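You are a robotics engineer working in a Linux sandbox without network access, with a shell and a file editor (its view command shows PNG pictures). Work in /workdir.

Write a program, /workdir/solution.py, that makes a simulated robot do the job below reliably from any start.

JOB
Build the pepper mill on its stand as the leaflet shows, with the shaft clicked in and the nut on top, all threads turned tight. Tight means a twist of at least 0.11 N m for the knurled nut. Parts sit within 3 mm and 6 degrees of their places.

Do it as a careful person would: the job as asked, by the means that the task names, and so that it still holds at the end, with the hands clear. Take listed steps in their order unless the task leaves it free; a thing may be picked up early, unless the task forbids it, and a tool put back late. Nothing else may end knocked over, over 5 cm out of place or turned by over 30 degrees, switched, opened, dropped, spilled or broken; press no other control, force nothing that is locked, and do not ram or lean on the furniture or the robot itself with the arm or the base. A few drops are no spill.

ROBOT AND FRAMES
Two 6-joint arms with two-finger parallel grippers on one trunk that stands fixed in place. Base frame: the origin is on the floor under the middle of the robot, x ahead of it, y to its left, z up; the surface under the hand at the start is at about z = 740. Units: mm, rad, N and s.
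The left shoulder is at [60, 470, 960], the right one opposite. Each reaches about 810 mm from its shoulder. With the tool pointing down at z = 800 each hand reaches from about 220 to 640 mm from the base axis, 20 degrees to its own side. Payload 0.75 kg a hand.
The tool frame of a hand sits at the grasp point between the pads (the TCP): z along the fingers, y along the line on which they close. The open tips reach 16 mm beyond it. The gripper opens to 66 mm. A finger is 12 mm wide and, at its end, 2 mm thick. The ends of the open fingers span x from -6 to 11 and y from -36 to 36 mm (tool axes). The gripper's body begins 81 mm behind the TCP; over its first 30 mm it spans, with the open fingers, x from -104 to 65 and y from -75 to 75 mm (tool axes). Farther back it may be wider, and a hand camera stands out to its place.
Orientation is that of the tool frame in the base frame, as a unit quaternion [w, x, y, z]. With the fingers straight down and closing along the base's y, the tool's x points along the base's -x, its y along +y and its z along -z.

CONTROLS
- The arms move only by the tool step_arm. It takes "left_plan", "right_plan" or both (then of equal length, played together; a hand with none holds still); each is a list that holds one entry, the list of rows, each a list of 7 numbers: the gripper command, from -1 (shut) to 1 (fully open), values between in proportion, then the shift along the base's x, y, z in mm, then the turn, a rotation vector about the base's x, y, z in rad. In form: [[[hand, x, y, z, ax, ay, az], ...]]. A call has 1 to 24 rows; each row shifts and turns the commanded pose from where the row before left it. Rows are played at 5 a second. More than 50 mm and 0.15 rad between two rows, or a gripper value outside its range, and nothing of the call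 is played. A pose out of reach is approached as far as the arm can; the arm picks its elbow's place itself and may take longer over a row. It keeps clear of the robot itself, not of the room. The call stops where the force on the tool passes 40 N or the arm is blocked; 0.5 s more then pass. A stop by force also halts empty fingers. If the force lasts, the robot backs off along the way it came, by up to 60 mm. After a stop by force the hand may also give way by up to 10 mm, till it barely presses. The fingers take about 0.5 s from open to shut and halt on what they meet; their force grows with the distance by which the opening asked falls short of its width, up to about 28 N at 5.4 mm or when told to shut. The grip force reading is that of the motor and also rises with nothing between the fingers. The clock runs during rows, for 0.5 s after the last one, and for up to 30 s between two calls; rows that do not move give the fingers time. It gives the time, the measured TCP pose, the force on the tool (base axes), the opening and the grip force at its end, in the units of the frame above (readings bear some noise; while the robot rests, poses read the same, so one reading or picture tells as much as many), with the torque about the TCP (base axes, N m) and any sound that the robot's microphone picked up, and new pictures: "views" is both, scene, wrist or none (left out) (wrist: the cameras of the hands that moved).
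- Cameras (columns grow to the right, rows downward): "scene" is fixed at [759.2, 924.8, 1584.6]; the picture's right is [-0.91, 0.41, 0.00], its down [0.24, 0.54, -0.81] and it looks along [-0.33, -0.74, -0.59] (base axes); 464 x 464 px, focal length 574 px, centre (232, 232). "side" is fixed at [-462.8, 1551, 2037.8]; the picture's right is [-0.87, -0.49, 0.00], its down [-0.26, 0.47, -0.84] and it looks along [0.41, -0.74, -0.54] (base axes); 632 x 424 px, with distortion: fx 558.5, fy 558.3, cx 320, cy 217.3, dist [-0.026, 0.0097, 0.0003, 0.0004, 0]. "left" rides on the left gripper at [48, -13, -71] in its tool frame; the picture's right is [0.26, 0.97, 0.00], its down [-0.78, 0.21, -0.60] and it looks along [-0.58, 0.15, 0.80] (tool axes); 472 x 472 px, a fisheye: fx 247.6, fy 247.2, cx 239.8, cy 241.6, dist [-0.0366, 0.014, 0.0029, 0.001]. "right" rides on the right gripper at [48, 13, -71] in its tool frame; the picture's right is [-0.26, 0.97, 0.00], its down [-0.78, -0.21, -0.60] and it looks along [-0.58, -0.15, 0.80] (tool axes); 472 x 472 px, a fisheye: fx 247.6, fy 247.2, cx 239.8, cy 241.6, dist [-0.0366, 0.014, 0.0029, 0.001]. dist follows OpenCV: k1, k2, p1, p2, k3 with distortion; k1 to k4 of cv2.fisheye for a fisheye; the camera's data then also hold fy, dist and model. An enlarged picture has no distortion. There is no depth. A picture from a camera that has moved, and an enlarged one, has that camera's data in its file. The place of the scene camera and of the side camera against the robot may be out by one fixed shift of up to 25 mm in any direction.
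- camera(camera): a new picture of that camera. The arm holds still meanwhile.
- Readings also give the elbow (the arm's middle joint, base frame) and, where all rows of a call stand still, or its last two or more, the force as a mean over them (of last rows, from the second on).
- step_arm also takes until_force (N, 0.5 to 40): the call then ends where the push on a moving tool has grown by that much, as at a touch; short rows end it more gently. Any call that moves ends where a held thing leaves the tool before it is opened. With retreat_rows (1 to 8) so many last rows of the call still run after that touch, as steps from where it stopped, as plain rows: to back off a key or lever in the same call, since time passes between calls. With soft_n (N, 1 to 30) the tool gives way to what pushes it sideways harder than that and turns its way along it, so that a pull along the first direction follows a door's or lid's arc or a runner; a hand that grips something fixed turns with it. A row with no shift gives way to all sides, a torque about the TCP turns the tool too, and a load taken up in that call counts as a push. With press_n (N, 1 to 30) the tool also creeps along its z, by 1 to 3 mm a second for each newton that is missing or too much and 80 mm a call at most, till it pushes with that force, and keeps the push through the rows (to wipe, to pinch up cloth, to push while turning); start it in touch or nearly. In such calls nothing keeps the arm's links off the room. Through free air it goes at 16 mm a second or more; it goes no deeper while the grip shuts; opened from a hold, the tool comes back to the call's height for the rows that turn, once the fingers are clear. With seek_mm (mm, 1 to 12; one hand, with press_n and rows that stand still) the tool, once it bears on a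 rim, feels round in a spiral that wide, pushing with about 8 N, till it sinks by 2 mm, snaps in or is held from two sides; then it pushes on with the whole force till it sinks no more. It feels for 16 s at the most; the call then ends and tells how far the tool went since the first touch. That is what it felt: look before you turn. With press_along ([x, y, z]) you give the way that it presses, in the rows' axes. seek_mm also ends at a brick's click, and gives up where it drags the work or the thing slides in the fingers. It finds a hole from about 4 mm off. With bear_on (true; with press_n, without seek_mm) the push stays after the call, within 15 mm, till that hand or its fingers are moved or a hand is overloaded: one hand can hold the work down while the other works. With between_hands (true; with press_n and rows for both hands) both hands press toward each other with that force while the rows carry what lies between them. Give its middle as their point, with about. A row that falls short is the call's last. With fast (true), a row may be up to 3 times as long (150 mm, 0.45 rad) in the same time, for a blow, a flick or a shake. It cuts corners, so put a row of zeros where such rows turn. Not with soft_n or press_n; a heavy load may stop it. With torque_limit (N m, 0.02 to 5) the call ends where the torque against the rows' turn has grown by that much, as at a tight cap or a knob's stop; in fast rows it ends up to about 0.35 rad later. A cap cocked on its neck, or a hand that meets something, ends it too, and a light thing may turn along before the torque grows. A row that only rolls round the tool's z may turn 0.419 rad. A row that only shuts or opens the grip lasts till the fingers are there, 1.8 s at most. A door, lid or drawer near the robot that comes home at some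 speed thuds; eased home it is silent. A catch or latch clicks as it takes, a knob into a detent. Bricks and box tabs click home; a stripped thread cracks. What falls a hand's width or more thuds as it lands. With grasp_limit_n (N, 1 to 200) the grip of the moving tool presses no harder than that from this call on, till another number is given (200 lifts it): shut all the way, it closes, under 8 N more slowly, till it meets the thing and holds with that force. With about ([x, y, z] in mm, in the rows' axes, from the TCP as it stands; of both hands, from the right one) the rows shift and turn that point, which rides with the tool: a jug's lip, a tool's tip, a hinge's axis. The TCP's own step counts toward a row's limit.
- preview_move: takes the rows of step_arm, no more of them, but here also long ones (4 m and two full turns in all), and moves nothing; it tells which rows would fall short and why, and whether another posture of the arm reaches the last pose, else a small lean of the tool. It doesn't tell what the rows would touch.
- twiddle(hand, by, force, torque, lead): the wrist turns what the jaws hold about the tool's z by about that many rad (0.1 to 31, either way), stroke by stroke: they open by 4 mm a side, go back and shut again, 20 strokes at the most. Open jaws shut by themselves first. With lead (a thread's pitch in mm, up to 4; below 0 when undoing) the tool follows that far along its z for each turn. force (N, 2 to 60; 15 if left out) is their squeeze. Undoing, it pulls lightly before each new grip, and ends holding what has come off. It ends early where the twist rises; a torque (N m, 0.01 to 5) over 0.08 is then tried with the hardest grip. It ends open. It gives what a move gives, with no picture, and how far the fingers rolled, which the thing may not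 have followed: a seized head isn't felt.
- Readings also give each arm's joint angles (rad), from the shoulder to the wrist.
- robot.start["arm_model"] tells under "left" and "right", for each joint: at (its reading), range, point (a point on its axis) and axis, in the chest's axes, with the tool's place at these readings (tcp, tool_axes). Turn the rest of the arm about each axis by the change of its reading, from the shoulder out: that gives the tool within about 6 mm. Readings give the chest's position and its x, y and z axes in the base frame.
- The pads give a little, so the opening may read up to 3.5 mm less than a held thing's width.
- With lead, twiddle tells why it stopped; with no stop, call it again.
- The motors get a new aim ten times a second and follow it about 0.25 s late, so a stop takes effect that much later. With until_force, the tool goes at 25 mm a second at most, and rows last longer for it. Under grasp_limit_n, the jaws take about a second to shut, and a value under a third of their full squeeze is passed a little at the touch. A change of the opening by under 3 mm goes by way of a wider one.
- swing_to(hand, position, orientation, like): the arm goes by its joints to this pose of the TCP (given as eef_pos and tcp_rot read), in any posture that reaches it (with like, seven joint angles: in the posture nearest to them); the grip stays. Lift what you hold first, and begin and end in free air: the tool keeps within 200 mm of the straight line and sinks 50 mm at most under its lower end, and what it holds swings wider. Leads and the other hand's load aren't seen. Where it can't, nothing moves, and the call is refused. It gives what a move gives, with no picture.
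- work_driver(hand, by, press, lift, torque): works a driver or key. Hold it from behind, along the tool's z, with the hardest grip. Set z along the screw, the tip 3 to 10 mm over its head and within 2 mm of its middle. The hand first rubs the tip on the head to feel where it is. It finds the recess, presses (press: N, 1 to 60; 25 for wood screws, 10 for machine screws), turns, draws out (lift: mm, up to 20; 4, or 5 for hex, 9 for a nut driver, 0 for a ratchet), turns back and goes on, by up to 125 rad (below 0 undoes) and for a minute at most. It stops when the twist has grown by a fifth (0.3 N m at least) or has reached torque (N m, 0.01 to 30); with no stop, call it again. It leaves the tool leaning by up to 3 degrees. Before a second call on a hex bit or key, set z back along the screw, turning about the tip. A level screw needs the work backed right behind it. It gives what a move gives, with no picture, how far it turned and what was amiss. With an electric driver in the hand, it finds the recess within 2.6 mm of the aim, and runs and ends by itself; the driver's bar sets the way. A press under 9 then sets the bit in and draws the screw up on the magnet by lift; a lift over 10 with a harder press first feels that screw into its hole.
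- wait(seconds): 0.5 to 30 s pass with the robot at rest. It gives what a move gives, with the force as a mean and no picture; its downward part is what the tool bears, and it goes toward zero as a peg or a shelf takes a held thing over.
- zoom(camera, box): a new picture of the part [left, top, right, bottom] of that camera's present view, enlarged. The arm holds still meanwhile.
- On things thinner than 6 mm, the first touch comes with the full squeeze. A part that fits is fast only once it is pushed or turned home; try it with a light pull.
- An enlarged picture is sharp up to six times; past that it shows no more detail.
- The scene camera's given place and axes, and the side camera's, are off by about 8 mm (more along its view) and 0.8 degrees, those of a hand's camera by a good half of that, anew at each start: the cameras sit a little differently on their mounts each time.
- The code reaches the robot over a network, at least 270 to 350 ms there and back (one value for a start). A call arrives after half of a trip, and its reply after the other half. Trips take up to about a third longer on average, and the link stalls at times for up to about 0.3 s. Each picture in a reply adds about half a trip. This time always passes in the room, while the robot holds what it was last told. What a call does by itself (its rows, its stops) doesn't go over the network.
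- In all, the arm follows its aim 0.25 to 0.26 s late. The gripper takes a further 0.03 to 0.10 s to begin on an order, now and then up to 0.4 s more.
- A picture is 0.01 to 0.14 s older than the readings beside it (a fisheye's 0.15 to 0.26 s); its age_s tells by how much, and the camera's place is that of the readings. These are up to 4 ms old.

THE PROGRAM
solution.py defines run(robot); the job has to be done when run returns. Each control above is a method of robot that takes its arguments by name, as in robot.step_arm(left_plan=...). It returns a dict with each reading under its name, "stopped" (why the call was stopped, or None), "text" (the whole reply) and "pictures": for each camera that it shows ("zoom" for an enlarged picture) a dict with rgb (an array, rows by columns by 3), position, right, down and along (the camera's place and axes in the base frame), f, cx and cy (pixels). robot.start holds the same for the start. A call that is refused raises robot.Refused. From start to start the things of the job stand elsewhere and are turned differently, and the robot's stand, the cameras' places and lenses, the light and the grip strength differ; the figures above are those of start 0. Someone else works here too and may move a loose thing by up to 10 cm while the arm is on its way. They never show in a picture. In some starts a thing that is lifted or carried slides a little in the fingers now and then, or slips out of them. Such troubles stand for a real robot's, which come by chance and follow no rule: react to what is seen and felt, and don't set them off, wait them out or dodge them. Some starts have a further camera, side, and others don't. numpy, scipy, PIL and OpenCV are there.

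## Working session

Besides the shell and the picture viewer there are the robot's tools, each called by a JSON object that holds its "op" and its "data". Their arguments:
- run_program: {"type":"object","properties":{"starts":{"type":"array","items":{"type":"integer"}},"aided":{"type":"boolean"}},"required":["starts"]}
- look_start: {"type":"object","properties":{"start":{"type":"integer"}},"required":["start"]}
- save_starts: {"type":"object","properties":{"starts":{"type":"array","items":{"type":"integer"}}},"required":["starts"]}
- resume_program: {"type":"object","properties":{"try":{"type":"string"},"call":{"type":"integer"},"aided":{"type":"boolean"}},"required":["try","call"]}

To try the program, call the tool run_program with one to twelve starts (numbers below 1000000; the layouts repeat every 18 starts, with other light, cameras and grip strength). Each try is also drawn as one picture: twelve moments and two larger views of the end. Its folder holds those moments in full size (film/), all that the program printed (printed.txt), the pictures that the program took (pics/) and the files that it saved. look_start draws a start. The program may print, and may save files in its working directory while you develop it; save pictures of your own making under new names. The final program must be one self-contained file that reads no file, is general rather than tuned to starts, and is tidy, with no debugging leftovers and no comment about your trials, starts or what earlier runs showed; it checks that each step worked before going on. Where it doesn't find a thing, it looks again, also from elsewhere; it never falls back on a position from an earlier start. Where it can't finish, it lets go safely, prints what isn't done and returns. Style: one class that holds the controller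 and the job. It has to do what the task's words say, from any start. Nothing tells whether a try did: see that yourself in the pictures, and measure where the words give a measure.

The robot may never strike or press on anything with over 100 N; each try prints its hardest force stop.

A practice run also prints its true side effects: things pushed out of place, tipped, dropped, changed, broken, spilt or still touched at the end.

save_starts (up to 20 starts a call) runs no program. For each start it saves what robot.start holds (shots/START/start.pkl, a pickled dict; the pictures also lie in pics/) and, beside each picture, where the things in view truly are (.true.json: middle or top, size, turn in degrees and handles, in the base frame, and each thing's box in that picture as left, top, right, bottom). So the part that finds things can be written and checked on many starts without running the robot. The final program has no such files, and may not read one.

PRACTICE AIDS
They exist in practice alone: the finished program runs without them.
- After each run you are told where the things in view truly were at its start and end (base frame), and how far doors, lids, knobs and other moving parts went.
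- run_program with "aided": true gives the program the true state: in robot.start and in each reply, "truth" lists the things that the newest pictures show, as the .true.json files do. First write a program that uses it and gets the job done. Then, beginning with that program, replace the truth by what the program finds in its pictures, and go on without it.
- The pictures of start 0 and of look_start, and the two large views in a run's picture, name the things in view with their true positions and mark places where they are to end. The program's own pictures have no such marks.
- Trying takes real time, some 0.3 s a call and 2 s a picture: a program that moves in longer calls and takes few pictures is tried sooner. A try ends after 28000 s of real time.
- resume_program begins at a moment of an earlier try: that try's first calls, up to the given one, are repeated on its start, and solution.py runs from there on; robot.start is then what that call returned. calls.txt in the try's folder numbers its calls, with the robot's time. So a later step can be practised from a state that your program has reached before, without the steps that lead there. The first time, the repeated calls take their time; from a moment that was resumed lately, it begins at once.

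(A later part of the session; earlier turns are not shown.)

```bash
cd /workdir; cat src/n_plan.py src/o_pick.py
```

```text
    # -------------------------------------------------------------- planning

    def clearance(self, hand, q, spheres, ignored=()):
        """How far the arm keeps from all things in each posture, in units of its doubt."""
        _, fore, wrist, tool = links(hand, true_joints(hand, q, self.errors[hand]))
        share = np.linspace(0, 1, 6)[:, None]
        points = np.concatenate([apply(tool, spheres[:, :3]),
                                 fore[:, None, :3, 3] * share + wrist[:, None, :3, 3] * (1 - share)], 1)
        radius, doubt = np.vstack([spheres[:, 3:], [[40, 4]] * len(share)]).T
        body = (from_body(apply(forward(hand, q), spheres[:, :3])) - 1.35 * spheres[:, 3]).min(1) / 4
        return np.minimum(((self.distance(points, ignored) - radius) / doubt).min(1), body)

    def distance(self, points, ignored=(), boards=True):
        """How far each point lies from the nearest thing, up to 90 mm."""
        flat = points.reshape(-1, 3)
        nearest = np.minimum(flat[:, 2] - self.ground.levels[cell_of(flat)] - (self.table_level - TABLE), 90)
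        x, y, z = flat.T.copy()
        obstacles = [(board, self.table_level - TABLE) for board in self.ground.boards[0 if boards else 2:]]
        obstacles += [(obstacle, 0) for name, frame in self.places.items() if name not in ignored
                      for obstacle in part_obstacles(name, frame)]
        for obstacle, rise in obstacles:
            low, high = obstacle.low - 90, obstacle.high + 90
            close = np.flatnonzero((z < high[2]) & (y > low[1]) & (y < high[1]) & (x > low[0]) & (x < high[0]))
            nearest[close] = np.minimum(nearest[close], distance_to(obstacle, flat[close] - rise * UP))
        return nearest.reshape(points.shape[:-1])

    def costs(self, hand, path, opening, ignored=()):
        """How awkward or tight each of many ways is; the first axis of path runs along the ways."""
        q = self.joints_for(hand, np.array(path), 1)
        cost = posture_cost(q).max(0) + np.nan_to_num(np.abs(np.diff(q, axis=0)) ** 2).sum((0, -1))
        spheres, room = hand_spheres(opening), np.full(cost.shape, 30.0)
        for postures in q[np.argsort([tools[..., 2, 3].mean() for tools in path])]:
            free = (cost < 20) & (room > 0.5)
            if free.any():
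                room[free] = np.minimum(room[free], self.clearance(hand, postures[free], spheres, ignored))
        return np.where((cost < 20) & (room > 0.5), cost + 6 / np.maximum(room, 0.5), np.inf)

    def put_costs(self, hand, name, tools, rise):
        """The same for lowering a part by rise to these poses of the hand and leaving it there."""
        path = [tools @ shift(z=-45)] + [shift(z=z) @ tools for z in (0, rise / 2, rise)]
        return self.costs(hand, path, GRIPS[name][0] + 8, [name])

    def grips_for(self, name, targets, rise, final):
        """All grips on a part, and for each hand what it costs to set it down so at the best of the targets."""
        way_costs, ways = (np.array(column) for column in zip(*grips_on(name, final)))
        grips = spin(2, RING[::16 if name == "shaft" else 2])[:, None] @ ways
        tools = targets[:, None, None] @ (grips if final and name in KEYED else grips[:1])
        return grips, {hand: np.broadcast_to(way_costs + self.put_costs(hand, name, tools, rise).min(0), grips.shape[:2])
                       for hand in HANDS}

    def plan_pick(self, name, source, grips, put_costs, on_mill=False):
        """The best way to take a part from this pose: its cost, the hand, the part's pose and the grip on it."""
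        if name == "shaft" and lean_of(source) > 60:
            source = source @ spin(2, np.arctan2(source[2, 1], source[2, 0]))
        sources = [source] + [source @ shift(z=SHAPES[name].height) @ spin(0, np.pi)] * (name == "spring")
        plans = []
        for hand, frame in itertools.product(HANDS, sources):
            total = put_costs[hand].copy()
            usable = np.isfinite(total)
            if usable.any():
                path = [backed_off(frame @ grips[usable], distance, on_mill or name == "shaft") for distance in (0, 25, HOVER)]
                total[usable] += self.costs(hand, path, opening_for(name), [name])
                for tool in self.tried:
                    total[usable] += 4 * (np.abs((path[0] - tool) * [20, 20, 20, 1]).max((1, 2)) < 5)
            best = np.unravel_index(total.argmin(), total.shape)
            plans.append(SimpleNamespace(cost=total[best], hand=hand, frame=frame, grip=grips[best], on_mill=on_mill))
        return min(plans, key=lambda plan: plan.cost)

    def free_spots(self, name, source):
        """Level places on the table or a board that are clear of all things, the handiest first."""
        inner = cv2.erode(self.ground.table.astype(np.uint8), disc(SHAPES[name].radius + 40)) > 0
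        spots = CELLS[::12, ::12][inner[::12, ::12]]
        rims = spots[:, None] + revolved(SHAPES[name].radius + 14, 0, RING[::4])
        on_board = np.min([distance_to(board, rims) for board in self.ground.boards[:2]], axis=0) < 0
        spots[:, 2] = self.table_level + BOARD * on_board[:, 0]
        above = spots[:, None] + revolved(np.array([[0], [22], [45]]) + SHAPES[name].radius / 2, 11, RING[::4]).reshape(-1, 3)
        room = self.distance(above, [name], False).min(1)
        spots = spots[(on_board.all(1) | ~on_board.any(1)) & (room > 10) & (self.ground.levels[cell_of(spots)] == TABLE)]
        handy = np.r_[400, self.places["stand"][1, 3] / 2]
        return sorted(spots, key=lambda s: np.linalg.norm(s[:2] - handy) + 0.4 * np.linalg.norm(s[:2] - source[:2, 3]))

    def plan_relay(self, name, source, onward):
        """A place to move the part to, upright or else lying, from which a grip for the onward move is open.

        Gives the plan for taking it and the poses in which it may be set down.
        """
        shape, spots = SHAPES[name], self.free_spots(name, source)[:40]
        flat = spin(1, np.radians(96.5 if name == "shaft" else 90))
        upright = [(np.eye(4), RING[::2], spots, 5)] * int(lean_of(source) < 140)
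        lying = [(spin(2, bearing) @ flat, RING[::32], spots[::4], 2) for bearing in RING[::4]]
        for attitudes in (upright, lying):
            options = []
            for turn, spins, places, wanted in attitudes:
                for spot in places:
                    rest = shift(*(spot - [*middle_of(shape, turn)[:2], lowest(shape, turn)])) @ turn
                    if self.distance(apply(rest, [0, 0, shape.height]) + 30 * UP, [name]) < 15:
                        continue
                    plan = self.plan_pick(name, source, *self.grips_for(name, rest @ spin(2, spins), 40, False))
                    if np.isfinite(plan.cost):
                        cost = self.plan_pick(name, rest, *onward).cost
                        options.append((plan.cost + min(cost, 100), plan, rest @ spin(2, RING[::2])))
                        wanted -= np.isfinite(cost)
                    if wanted == 0:
                        break
            if options:
                return min(options, key=lambda option: option[0])[1:]
            if name == "shaft":
                onward = self.grips_for(name, shift(*spots[0]) @ spin(2, RING[::2]), 40, False)
        raise RuntimeError("no grip on the %s is within reach" % name)

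    def travel(self, hand, goal):
        """Takes the hand to the goal through free air, no higher than it has to go."""
        spheres, ignored = hand_spheres(self.opening(hand)), []
        if self.held and self.held.hand == hand:
            spheres, ignored = np.vstack([spheres, part_spheres(self.held.name, self.held.frame)]), [self.held.name]
        ends = np.array([self.tool(hand), goal])
        first, last = self.joints(hand), self.joints_for(hand, goal, 1)
        if not within_range(last, 0.03):
            raise RuntimeError("a pose is out of reach")
        stops = [[], []]
        for options, end in zip(stops, ends):
            inward = unit((shoulder_of(hand) - end[:3, 3]) * [1, 1, 0])
            for rise, back in itertools.product((40, 90, 150, 220, 290), (0, 70, 140)):
                q = self.joints_for(hand, shift(*(rise * UP + back * inward)) @ end, 1)
                if within_range(q) and end[2, 3] + rise < SAFE_HEIGHT + 110:
                    options.append((rise + back, [q]))
            options.append((0, []))
        routes = sorted(((a + b + 60 * len(up + down), [first] + up + down + [last])
                         for (a, up), (b, down) in itertools.product(*stops)), key=lambda route: route[0])
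        at_ends = np.minimum(0.75 * self.clearance(hand, np.array([first, last]), spheres, ignored), 8)
        known = {}

        def margin(a, b):
            if (id(a), id(b)) not in known:
                path = np.linspace(a, b, int(np.abs(a - b).max() / 0.03) + 4)
                places = forward(hand, path)[:, :3, 3]
                away = [np.linalg.norm(places - end, axis=1) for end in forward(hand, [first, last])[:, :3, 3]]
                needed = np.minimum(np.minimum(at_ends[0] + away[0] / 15, at_ends[1] + away[1] / 15), 8)
                known[id(a), id(b)] = (self.clearance(hand, path, spheres, ignored) - needed).min()
            return known[id(a), id(b)]

        route = next((r for _, r in routes if all(margin(a, b) > 0 for a, b in itertools.pairwise(r))), None)
        route = route or max((r for _, r in routes), key=lambda r: min(margin(*leg) for leg in itertools.pairwise(r)))
        for q in route[1:]:
            if self.swing(hand, q):
                raise RuntimeError("the arm was stopped on its way")

    # -------------------------------------------------------------- finding a part

    def look_around(self):
        rows = [[(x, y) for x in (355, 585)[::(-1) ** n]] for n, y in enumerate(range(575, -576, -230))]
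        return [self.look_down(spot, 150) for row in rows for spot in row]

    def survey(self):
        """Calibrates the arms, maps the table and notes where the parts lie."""
        tour = self.calibrate()
        for _ in range(3):
            views = self.look_around()
            ground = table_map(tour + views)
            self.sightings = identify(SEARCH_ORDER, list(likely_spots(views, ground)) + ground.middles, tour + views, [])
            self.share()
            if "stand" in self.places:
                ground.levels = ground_levels(ground, self.places["stand"])
                self.ground = ground
                return
        raise RuntimeError("the stand is nowhere to be seen")

    def share(self):
        """Gives each loose part the place of its best sighting; tilt and height count only from near by."""
        best = share_out(self.sightings)
        for name in SHAPES.keys() - set(self.built):
            self.places.pop(name, None)
            if name in best:
                frame = best[name].frame
                rough = best[name].score < MEASURED and name not in ("shaft", "stand")
                self.places[name] = shift(*middle_of(SHAPES[name], frame)[:2], TABLE + BOARD / 2) if rough else frame

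    def note(self, name, frame):
        """Takes it as sure that the part is at this pose, or (None) that it is at none of the places seen."""
        self.sightings = [sighting for sighting in self.sightings if sighting.name != name]
        if frame is not None:
            self.sightings.insert(0, SimpleNamespace(name=name, frame=frame, score=MEASURED))
        self.share()

    def viewpoints(self, hand, point, distance):
        """Poses of the hand from which its camera sees the point: (cost, pose, direction to the camera)."""
        eye = self.eye(hand)
        ways = [(hand_turn(heading, lean), eye[:3, :3] @ [0, -np.sin(off), np.cos(off)])
                for heading in RING[::4] for lean in (0, 20, 42) for off in (0, 0.45)]
        tools = np.array([shift(*(point - apply(turn, eye[:3, 3] + distance * ray))) @ turn for turn, ray in ways])
        costs = self.costs(hand, [tools], MAX_OPENING)
        travel = np.abs(self.joints_for(hand, tools, 1) - self.joints(hand)).sum(1)
        return costs + 0.3 * np.nan_to_num(travel), tools, unit((tools @ eye)[:, :3, 3] - point)

    def close_views(self, point, margin, preferred=None):
        """Two enlarged pictures of a place, a slanting one and one from another side, both by one hand."""
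        views, first = [], None
        for _ in range(2):
            options = []
            for hand, distance in itertools.product([views[0]["hand"]] if views else HANDS, (170, 220, 300)):
                costs, tools, towards = self.viewpoints(hand, point, distance)
                if first is None:
                    costs += 12 * np.abs(towards[:, 2] - 0.72) - 8 * (hand == preferred)
                else:
                    costs += 20 * np.abs(np.arccos(np.clip(towards @ first, -1, 1)) - 0.75) ** 2
                    costs += 10 * np.maximum(0.72 - towards[:, 2], 0)
                for k in np.argsort(costs)[:6]:
                    sight = point + towards[k] * np.arange(45, distance - 30, 6)[:, None]
                    blocked = 6 * (self.distance(sight) < 8).any()
                    options.append((costs[k] + distance / 40 + blocked, hand, tools[k], towards[k]))
            cost, hand, tool, first = min(options, key=lambda option: option[0])
            if not np.isfinite(cost):
                raise RuntimeError("no close view of %.0f, %.0f" % tuple(point[:2]))
            self.park(OTHER[hand])
            self.travel(hand, tool)
            if self.grip[hand] < 1:
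                self.set_jaws(hand, MAX_OPENING)
            views.append(self.look(hand, point, margin))
        return views

    def inspect(self, name, preferred):
        """Measures a loose part from near by. Gives whether it is there."""
        shape, frame = SHAPES[name], self.places[name]
        views = self.close_views(middle_of(shape, frame), shape.radius + 25 * (name != "stand"), preferred)
        frame = measure(name, frame, views)
        score = match(name, frame, views, True)
        self.seen("inspect", name, frame, views, score, evidence(shape, frame, views))  # dev
        if score < 0.5:
            return False
        self.note(name, frame)
        self.table_level = TABLE + 2.5 * at_rest(shape, frame)
        return True

    def find(self, name, preferred=None):
        """Measures a loose part; where it is not at its last place, searches ever more widely."""
        last, wrong = self.places.get(name), []
        for stage in ("known", "nearby", "everywhere", "again"):
            if stage != "known":
                if stage == "nearby" and last is None:
                    continue
                views = self.look_around() if stage != "nearby" else [
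                    self.look_down(last[:3, 3] + [0, y, 0], 130) for y in (-45, 45)]
                spots = [spot for spot in list(likely_spots(views, self.ground)) + self.ground.middles
                         if stage != "everywhere" or all(np.linalg.norm((spot - other)[:2]) > 14 for other in wrong)]
                self.note(name, None)
                self.sightings = identify([name], spots, views, self.sightings)
                self.share()
                self.say(stage, name, [(s.frame[:2, 3].round(), round(s.score, 2)) for s in self.sightings if s.name == name])  # dev
            for _ in range(2):
                sighting = share_out(self.sightings).get(name)
                if sighting is None:
                    break
                if self.inspect(name, preferred):
                    return
                wrong.append(middle_of(SHAPES[name], sighting.frame))
                self.sightings = [s for s in self.sightings if s.name != name or not clash(s, sighting)]
                self.share()
        raise RuntimeError("the %s is nowhere to be found" % name)

    # -------------------------------------------------------------- taking a part and setting it down

    def held_pose(self):
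        return self.tool(self.held.hand) @ self.held.frame

    def tool_for(self, frame):
        """The pose of the hand that puts the held part at this pose."""
        return frame @ inverse(self.held.frame)

    def hold_at(self, frame, within):
        return self.settle(self.held.hand, self.tool_for(frame), within, self.held.frame[:3, 3])

    def gripping(self):
        """Whether the fingers press on something as wide as the held part."""
        hand, width = self.held.hand, GRIPS[self.held.name][0]
        return max(width - 6, 2) < self.opening(hand) < width + 2.2 and self.reading[hand + "_grip_force"] > 3

    def check_grip(self):
        if not self.gripping():
            raise RuntimeError("the %s is not in the fingers" % self.held.name)

    def grasp(self, name, plan):
        """Closes the fingers on a part in the planned grip, after a last look at it."""
        hand, shape, frame = plan.hand, SHAPES[name], plan.frame
        tall = plan.on_mill or name == "shaft"
        clear = 24 if tall else shape.height * abs(frame[2, 2]) + 2 * shape.radius * np.hypot(*frame[2, :2])
        self.tried.append(frame @ plan.grip)
        self.park(OTHER[hand])
        self.travel(hand, backed_off(frame @ plan.grip, HOVER, tall))
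        self.set_jaws(hand, opening_for(name))
        self.line(hand, backed_off(frame @ plan.grip, clear + 4, tall))
        view = self.look(hand, middle_of(shape, frame), shape.radius + 12)
        if name == "spring" and lean_of(frame) > 45:
            view = metal_in(view, frame[:3, 3])
        score, frame = refit(shape, [frame], [view], near(frame, (3, 3, 0.8), 0.005), 6, 1, 0.001)
        self.seen("grasp", name, frame, [view], score, gap(plan.frame, frame))  # dev
        if score < 0.4 * GOOD_SCORES[name][1]:
            raise RuntimeError("the %s is no longer there" % name)
        tool = frame @ plan.grip
        self.line(hand, backed_off(tool, max(clear - 6, 8), tall), 7)
        self.line(hand, backed_off(tool, 2, tall), 7)
        self.settle(hand, tool, 1.0, tries=4)
        self.where(hand, "at grip", tool)  # dev
        if np.linalg.norm(gap(tool, self.tool(hand))[:3]) > 5:
            raise RuntimeError("the fingers cannot get round the " + name)
        self.set_jaws(hand, 0)
        self.where(hand, "shut", tool)  # dev
        grip = plan.grip.copy()
        grip[:3, 3] += grip[:3, [0, 2]] @ (inverse(tool) @ self.tool(hand))[[0, 2], 3]
        self.held = SimpleNamespace(hand=hand, name=name, frame=inverse(grip))
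        self.check_grip()

    def pick(self, name, plan):
        self.grasp(name, plan)
        self.line(plan.hand, shift(z=35) @ self.tool(plan.hand))
        self.check_grip()
        self.see_held()
        self.note(name, None)

    def see_held(self):
        """Measures how the part lies in the fingers, between which it may slide and swivel."""
        hand, name = self.held.hand, self.held.name
        shape = SHAPES[name]
        view = self.look(hand, middle_of(shape, self.held_pose()), shape.radius + 10)
        pads, before = view["tool"] @ shift(*PAD_MIDDLE), view["tool"] @ self.held.frame
        play = {"shaft": (0.004, 0.03, 0.004), "spring": (0.004, 0.01, 0.004)}.get(name, (0.012, 0.04, 0.012))
        for slide, swivels in ((1, (0,)), (3, (0, -0.1, 0.1, -0.2, 0.2, -0.3, 0.3))):
            def prior(frame, slack=np.r_[2, 1, 2, play] * [slide, 1, slide, 1, slide, 1]):
                return gap(np.eye(4), inverse(pads) @ frame @ inverse(before) @ pads) / slack

            frames = [pads @ spin(1, angle) @ inverse(pads) @ before for angle in swivels]
            score, frame = refit(shape, frames, [view], prior, 2 + 2 * slide, 1 + 2 * slide)
            self.seen("in hand", name, frame, [view], score, prior(frame, 1))  # dev
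            if score > (0.7 if slide == 1 else 0.35) * GOOD_SCORES[name][1]:
                self.held.frame = inverse(view["tool"]) @ frame
                return
        if name != "spring":
            raise RuntimeError("the %s is not seen in the fingers" % name)

    def best_target(self, targets, rise):
        costs = self.put_costs(self.held.hand, self.held.name, self.tool_for(targets), rise)
        if not np.isfinite(costs.min()):
            raise RuntimeError("the %s cannot be set down in this grip" % self.held.name)
        return costs.argmin()

    def let_go(self):
        """Takes the strain off, opens the fingers a little and draws them back."""
        hand, name = self.held.hand, self.held.name
        self.line(hand, self.tool(hand), free=False)
        self.places[name], self.held = self.held_pose(), None
        self.set_jaws(hand, max(self.opening(hand), GRIPS[name][0]) + 10)
        self.line(hand, self.tool(hand) @ shift(z=-45), 9)

    def set_down(self, targets):
        """Leaves the held part on the table in the handiest of these poses."""
        hand, name = self.held.hand, self.held.name
        self.travel(hand, self.tool_for(shift(z=35) @ targets[self.best_target(targets, 40)]))
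        self.check_grip()
        self.see_held()
        rest = targets[self.best_target(targets, 40)]
        self.line(hand, self.tool_for(shift(z=9) @ rest), 8)
        self.hold_at(shift(z=6) @ rest, 1.5)
        self.line(hand, self.tool_for(shift(z=-3.5) @ rest), 2, False)
        self.report("set down", rest)  # dev
        self.let_go()
        self.note(name, rest)

    def fetch(self, name):
        """Takes a part in a grip that brings it to its seat; where none is open, moves it elsewhere first."""
        for _ in range(4):
            onward = self.grips_for(name, self.seats(name), self.rise(name) + 10, True)
            guess = name in self.places and self.plan_pick(name, self.places[name], *onward)
            self.find(name, guess.hand if guess and np.isfinite(guess.cost) else None)
            plan = self.plan_pick(name, self.places[name], *onward)
            self.say("plan", name, plan.cost, plan.hand, plan.grip[:3, 3], "lean %.0f" % (180 - lean_of(plan.grip)), plan.grip[2, 0] > 0)  # dev
            if np.isfinite(plan.cost) and (name != "shaft" or lean_of(plan.frame) < 60):
                self.pick(name, plan)
                return
            plan, targets = self.plan_relay(name, self.places[name], onward)
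            self.say("relay", plan.cost, plan.hand, plan.grip[:3, 3], "lean %.0f" % (180 - lean_of(plan.grip)), targets[0][:3, 2:].T)  # dev
            self.pick(name, plan)
            self.set_down(targets)
        raise RuntimeError("no grip brings the %s to its seat" % name)
```

```bash
cd /workdir; cat src/p_put.py src/q_job.py; cat dev/devrun.py dev/lib.py dev/nutx.py
```

```text
    # -------------------------------------------------------------- putting a part in its place

    def shaft_seat(self):
        return self.places["shaft"] if self.built else self.places["stand"] @ shift(z=SEATS["shaft"])

    def seats(self, name):
        """The poses in which the part sits in its place, one for each way it may be turned."""
        return self.shaft_seat() @ shift(z=SEATS[name] * (name != "shaft")) @ spin(2, RING[::16 if name in KEYED else 2])

    @staticmethod
    def rise(name):
        """How high over its seat a part is just clear of the stand or of the shaft's tip."""
        return 22 - SEATS[name] if name == "shaft" else SHAPES["shaft"].height - SEATS[name]

    def on_mill(self, frame):
        """Whether a part at this pose is on the shaft, or the shaft in the stand."""
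        x, y, z = (frame - self.shaft_seat())[:3, 3]
        return np.hypot(x, y) < 16 and z < (SHAPES["shaft"].height + 2 if self.built else 12)

    def blockers(self, held):
        """What hides the mill: the held part at this pose, and the head."""
        shape = SCREEN if self.held.name == "shaft" else SHAPES[self.held.name]
        return [(shape, held)] + [(SHAPES["head"], self.places[name]) for name in self.built if name == "head"]

    def lookouts(self, hover, points):
        """Two poses of the hand near the hover from which the held part hides none of the points."""
        hand, name = self.held.hand, self.held.name
        offsets = sorted(ball(110, 0, 7), key=np.linalg.norm)
        frames = np.array([shift(*offset) @ hover for offset in offsets if np.linalg.norm(offset) > SHAPES[name].radius])
        tools, found = self.tool_for(frames), []
        usable = self.costs(hand, [tools], self.opening(hand)) < 16
        for frame, tool in zip(frames[usable], tools[usable]):
            view = dict(self.lens[hand], tool=tool, frame=tool @ self.eye(hand), opening=self.opening(hand),
                        blockers=self.blockers(frame)[:1])
            if all(np.linalg.norm(gap(tool, other)) > 34 for other in found) and in_sight(view, points).all():
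                found.append(tool)
            if len(found) == 2:
                return found[::-1]
        raise RuntimeError("no view past the " + name)

    def sight(self, hover):
        """Looks past the held part at the shaft's tip, or the stand's hole, and corrects where the mill stands."""
        hand, views = self.held.hand, []
        base, shape, radius, least = ("shaft", TIP, 7, 0.14) if self.built else ("stand", HOLE, 13, 0.14)
        before = self.places[base]
        rim = apply(before, revolved(np.array([[radius], [radius / 2]]), shape.height, RING[::4]).reshape(-1, 3))
        for tool in self.lookouts(hover, rim):
            if views:
                self.line(hand, tool)
            else:
                self.travel(hand, tool)
            self.check_grip()
            views.append(self.look(hand, rim, 6))
            views[-1]["blockers"] = self.blockers(views[-1]["tool"] @ self.held.frame)
        score, frame = refit(shape, [before], views, near(before, (3, 3, 2), np.array([0.0005, 0.0005, 0.01])), 6, 3)
        self.seen("sight", shape, frame, views, score, gap(before, frame))  # dev
        if score < least:
            raise RuntimeError("the %s is not where it was" % base)
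        for name in ["stand"] + self.built:
            self.places[name] = frame @ inverse(before) @ self.places[name]
        self.see_held()

    def over(self, seat):
        """How high the held part is above this pose."""
        return self.held_pose()[2, 3] - seat[2, 3]

    def stir(self, goal, radius, twist):
        """Leads the part round the goal on a spiral that widens and closes again."""
        share = np.linspace(0, 1, 23)
        spiral = revolved(radius * np.minimum(1.6 * np.sin(np.pi * share), 1), 0, 5 * np.pi * share)
        poses = [shift(*spot) @ goal @ spin(2, twist * np.sin(2 * np.pi * k)) for spot, k in zip(spiral, share)]
        self.follow(self.held.hand, self.tool_for(np.array(poses)), False)

    def lower(self, seat, height, stride, below=0.0):
        """Lowers the part to this height over its seat, aiming so far below; where it catches, works it round."""
        goal = shift(z=height - below) @ seat
        self.line(self.held.hand, self.tool_for(goal), stride, False)
        self.report("lower %.0f" % height, seat)  # dev
        for radius in (1.5, 3, 4.5):
            self.check_grip()
            if self.over(seat) < height + (3 if below == 0 else 1.5):
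                return True
            self.stir(goal, radius, 0.08 * (self.held.name in KEYED))
            self.report("stirred", seat)  # dev
        return self.over(seat) < height + 3

    def press(self, seat):
        """Pushes the held part down on its seat, harder each time, till the shaft has clicked in."""
        for depth in (5, 10, 15):
            if not self.clicked:
                self.line(self.held.hand, self.tool_for(shift(z=-depth) @ seat), 2, False)
                self.report("press", seat)  # dev
        return self.clicked

    def bring_home(self, seat):
        """Takes a part that is on the shaft, or the shaft that is over the stand, down to its seat."""
        name = self.held.name
        if name == "shaft":
            return self.lower(seat, 3.5, 2) and self.press(seat)
        if name in BORES:
            done = self.lower(seat, 10, 8) and self.lower(seat, 0, 2, 4)
        else:
            self.lower(seat, 20, 10)
            self.hold_at(shift(z=17) @ seat, 0.8)
            done = self.lower(seat, 8, 2) and self.lower(seat, 0, 2, 4)
        if done and name != "spring":
            self.press(seat)
        return done

    def thread(self):
        """Brings the held part to its place; where it catches, lifts it and takes aim anew."""
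        hand, name = self.held.hand, self.held.name
        rise = self.rise(name)
        for _ in range(3):
            way = self.best_target(self.seats(name), rise + 10)
            self.sight(shift(z=rise + (20 if name == "shaft" else 10)) @ self.seats(name)[way])
            seat = self.seats(name)[self.best_target(self.seats(name), rise + 10) if name in KEYED else way]
            self.line(hand, self.tool_for(shift(z=rise + 8) @ seat), 8)
            self.hold_at(shift(z=rise + 3) @ seat, 0.6 if name in BORES or name == "shaft" else 1.5)
            self.report("above", seat)  # dev
            if name == "nut":
                return seat
            stages = [rise - BORES[name] - depth for depth in (7, 22)] if name in BORES else []
            if all(self.lower(seat, height, 2) for height in stages if height > 0) and self.bring_home(seat):
                return seat
            self.line(hand, self.tool_for(shift(z=rise + 10) @ seat), 6, False)
            self.check_grip()
        raise RuntimeError("the %s does not go home" % name)

    def check_seat(self, name):
        """Measures a part that was left on the mill. Gives whether it sits right."""
        shape, seat = SHAPES[name], self.seats(name)[0]
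        seat = max(self.seats(name), key=lambda frame: np.trace(frame.T @ self.places[name]))
        views = self.close_views(middle_of(shape, seat), shape.radius + 14, self.last_hand)
        for view in views:
            view["blockers"] = [(SHAPES[other], self.places[other]) for other in self.built[1:][-2:]]
        score, frame = refit(shape, tipped(shape, seat, (8,)) + [shift(z=5) @ seat, shift(z=13) @ seat], views,
                             near(seat, 6, 0.15 if name != "spring" else 0.03), 5, 3, 0.002)
        self.seen("seat", name, frame, views, score, gap(seat, frame))  # dev
        if score < 0.4 * GOOD_SCORES[name][1]:
            self.note(name, shift(y=-60 * SIDE[self.last_hand], z=TABLE - seat[2, 3]) @ seat)
            return False
        self.places[name] = frame
        return frame[2, 3] - seat[2, 3] < 3 and lean_of(frame) < (10 if name in ("spring", "ring") else 4.5)

    # -------------------------------------------------------------- the job

    def recover(self):
        """After a step has gone wrong: sets down what is still held and gets the fingers clear."""
        if self.held is None:
            return
        hand, name, frame = self.held.hand, self.held.name, self.held_pose()
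        if not self.gripping() or self.on_mill(frame) or frame[2, 3] < TABLE + 22:
            self.let_go()
            if not self.on_mill(frame):
                self.note(name, shift(z=TABLE - lowest(SHAPES[name], frame)) @ frame)
            return
        for spot in self.free_spots(name, frame):
            targets = shift(*spot) @ spin(2, RING[::2])
            if np.isfinite(self.put_costs(hand, name, self.tool_for(targets), 40).min()):
                self.set_down(targets)
                return

    def build_in(self, name):
        """Puts one part in its place and checks that it sits there."""
        problem = None
        for _ in range(8):
            try:
                self.recover()
                if name in self.places and self.on_mill(self.places[name]):
                    grips = self.grips_for(name, self.seats(name), 20, True)
                    self.grasp(name, self.plan_pick(name, self.places[name], *grips, True))
                    seat = self.seats(name)[self.best_target(self.seats(name), 20)]
                    self.bring_home(seat)
                else:
                    self.fetch(name)
                    self.checkpoint("held_" + name)  # dev
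                    seat = self.thread()
                self.last_hand = self.held.hand
                self.let_go()
                if self.clicked if name == "shaft" else self.check_seat(name):
                    self.built.append(name)
                    self.places[name] = seat
                    self.checkpoint("put_" + name)  # dev
                    return
            except RuntimeError as trouble:
                problem = trouble
                self.say("TROUBLE", trouble)  # dev
        raise RuntimeError("the %s is not in its place (%s)" % (name, problem or "it does not sit right"))

    def prepare(self):
        """Finds the stand and makes sure of the parts that were seen only faintly."""
        self.survey()
        self.checkpoint("ready")  # dev
        self.find("stand")
        for name in SEATS:
            sighting = share_out(self.sightings).get(name)
            if sighting is None or sighting.score < 0.8:
                self.find(name)
from lib import *
import traceback
def light(v): return {k:x for k,x in v.items() if isinstance(k,str) and k not in('slopes','maps','free')}
class Dev(PepperMill):
    def __init__(s,robot,ck=None):
        s.nview=0; s.truth={t['name']:t for t in robot.start.get('truth',[])}; s.out=open('log.txt','w',buffering=1); s.vf=open('views.pkl','wb'); s.t0=time.time(); s.n=0
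        if ck: s.robot=robot; s.reading=robot.start; s.restore(ck)
        else: super().__init__(robot)
    def say(s,*a): print('[%d %.0fs]'%(s.n,s.reading['time_s']),*a,file=s.out)
    def call(s,control,**kw):
        try: r=super().call(control,**kw); s.n+=1
        except RuntimeError as e: s.n+=1; s.say('REFUSED',control,e,np.round(kw.get('position',0)),np.round(kw.get('like',0),2),s.joints('left'),s.joints('right')); raise
        for t in r.get('truth',[]) or []: s.truth[t['name']]=t
        if r.get('stopped'): s.say('STOPPED',control,r['stopped'])
        if 'left_eef_pos' in r:
            extra=[l for l in r['text'].split('\n') if not l.startswith(('left_','right_','time_s','chest','left joints','right joints'))]
            if extra: s.say(control,extra)
        return r
    def store(s,v,**kw):
        pickle.dump(dict(light(v),truth=dict(s.truth),n=s.n,**kw),s.vf); s.vf.flush(); s.nview+=1; return s.nview-1
    def look_down(s,*a):
        v=super().look_down(*a); s.store(v); return v
    def calibrate(s):
        V=super().calibrate()
        for v in V: s.store(v)
        return V
    def seen(s,tag,name,frame,views,score,extra):
        ids=[s.store(v,fit=[(name,frame)],tag=tag) for v in views]
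        if np.ndim(extra): extra=(extra*[1,1,1,57.3,57.3,57.3]).round(1)
        else: extra='%.2f'%extra
        s.say(tag,s.err(name,frame) if isinstance(name,str) else '','score %.2f'%score,extra,views[0]['hand'],'v',ids)
    def dump(s):
        import resource
        s.say('real %.0f cpu %.0f mem %.0f'%(time.time()-s.t0,time.process_time(),resource.getrusage(resource.RUSAGE_SELF).ru_maxrss/1024))
    def state(s):
        return {k:v for k,v in s.__dict__.items() if k not in('robot','out','vf','nview','t0','reading')}
    def checkpoint(s,name):
        pickle.dump(s.state(),open(name+'.ck','wb')); s.say('CHECKPOINT',name,'real %.0f cpu %.0f'%(time.time()-s.t0,time.process_time()))
        if name=='ready': s.say([(n,round(g.score,2),(np.linalg.norm((apply(g.frame,[0,0,SHAPES[n].height/2])-s.T(TN[n]))[:2]).round() if TN[n] in s.truth else '')) for n,g in share_out(s.sightings).items()])
        if name==getattr(s,'stop_at',None): raise KeyboardInterrupt
    def restore(s,path):
        s.__dict__.update(pickle.load(open(path,'rb')))
    def T(s,name): return np.array(s.truth[name]['centre'])
    def where(s,h,tag='',goal=None):
        t=s.tool(h); r=s.reading
        s.say(tag,h,t[:3,3].round(1),'' if goal is None else (gap(goal,t)*[1,1,1,57.3,57.3,57.3]).round(1),'F',r[h+'_force'],'M',r[h+'_torque'],'o',r[h+'_opening'],r[h+'_grip_force'])
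    def report(s,tag,seat):
        n=s.held.name; h=s.held.hand; t=s.truth.get(TN[n]); tr=''
        if t: tr='true %s tilt %s yaw %s'%(np.array(t['centre'])-[0,0,SHAPES[n].height/2]-(np.array(s.truth['mill stand']['centre'])+[0,0,1+(0 if n=='shaft' else SEATS[n])]),t['tilt'],t['yaw'])
        s.say(tag,n,(gap(seat,s.held_pose())*[1,1,1,57.3,57.3,57.3]).round(1),'F',s.reading[h+'_force'],'o',s.reading[h+'_opening'],tr)
    def err(s,n,F=None):
        F=s.places[n] if F is None else F; t=s.truth.get(TN[n])
        if not t: return '%s at %s lean %.1f'%(n,F[:3,3].round(1),lean_of(F))
        return '%s e%s lean %.1f/%s'%(n,(apply(F,[0,0,SHAPES[n].height/2])-t['centre']).round(1),lean_of(F),t['tilt'])+(' yaw %.1f'%np.degrees(wrap(yaw_of(F)-np.radians(t['yaw']),np.pi/2)) if n in('shaft','plate','stand') and t['tilt']<45 else '')
    def guarded(s,f):
        try: f()
        except KeyboardInterrupt: pass
        except Exception: s.say(traceback.format_exc())
        finally: s.dump()
TN={'stand':'mill stand','shaft':'mill shaft','ring':'grinding ring','spring':'mill spring','foot':'mill foot','band':'mill band','waist':'mill waist','window':'mill window','shoulder':'mill shoulder','bush':'guide bush','plate':'drive plate','head':'mill head','nut':'knurled nut'}
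def loadviews(run):
    V=[]
    with open(f'/workdir/runs/{run}/views.pkl','rb') as f:
        try:
            while 1: V.append(pickle.load(f))
        except (EOFError,pickle.UnpicklingError): return V
import sys,pickle,time,glob,os,json
sys.path.insert(0,'/workdir/dev')
for _f in sorted(glob.glob('/workdir/src/*.py')): pass
exec(compile(''.join(open(_f).read() for _f in sorted(glob.glob('/workdir/src/*.py'))),'/workdir/mill.py','exec'))
open('/workdir/mill.py','w').write(''.join(open(_f).read() for _f in sorted(glob.glob('/workdir/src/*.py'))))
from sheet import sheet
np.set_printoptions(precision=2,suppress=True,linewidth=200)
from devrun import *
def rep(d,tag,h):
    t=d.truth['knurled nut']; r=d.reading
    d.say(tag,t['centre'],t['tilt'],t['yaw'],'sh',[d.truth['mill shaft'][k] for k in('centre','tilt','yaw')],'st',d.truth['mill stand']['yaw'],'tool',d.tool(h)[:3,3].round(1),'%.1f'%np.degrees(yaw_of(d.tool(h)@inverse(d.ng))),'F',r[h+'_force'],'M',r[h+'_torque'],r[h+'_opening'],r[h+'_grip_force'])
def nut_grip(lean):
    return shift(z=4)@hand_turn(0,lean)@shift(-3.6+4*np.clip(lean/35,-1,1),0,-16.3)
def plan(d,h,lean,limit=12):
    seat=d.seats('nut')[0]; g=nut_grip(lean); t=-np.radians(np.arange(0,720,6)); tools=seat@spin(2,t)@g
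    cost=d.costs(h,[tools,shift(z=12)@tools],32,['nut']); q=d.joints_for(h,tools,1)
    ok=(cost<limit)[:-1]&(np.abs(np.diff(q,axis=0)).max(1)<0.3)
    run=max((list(v) for k,v in itertools.groupby(range(len(ok)),lambda k:ok[k]) if k),key=len)
    d.say('plan',h,lean,len(run),cost[run].round(1)); d.ng=g
    return tools[run]
```

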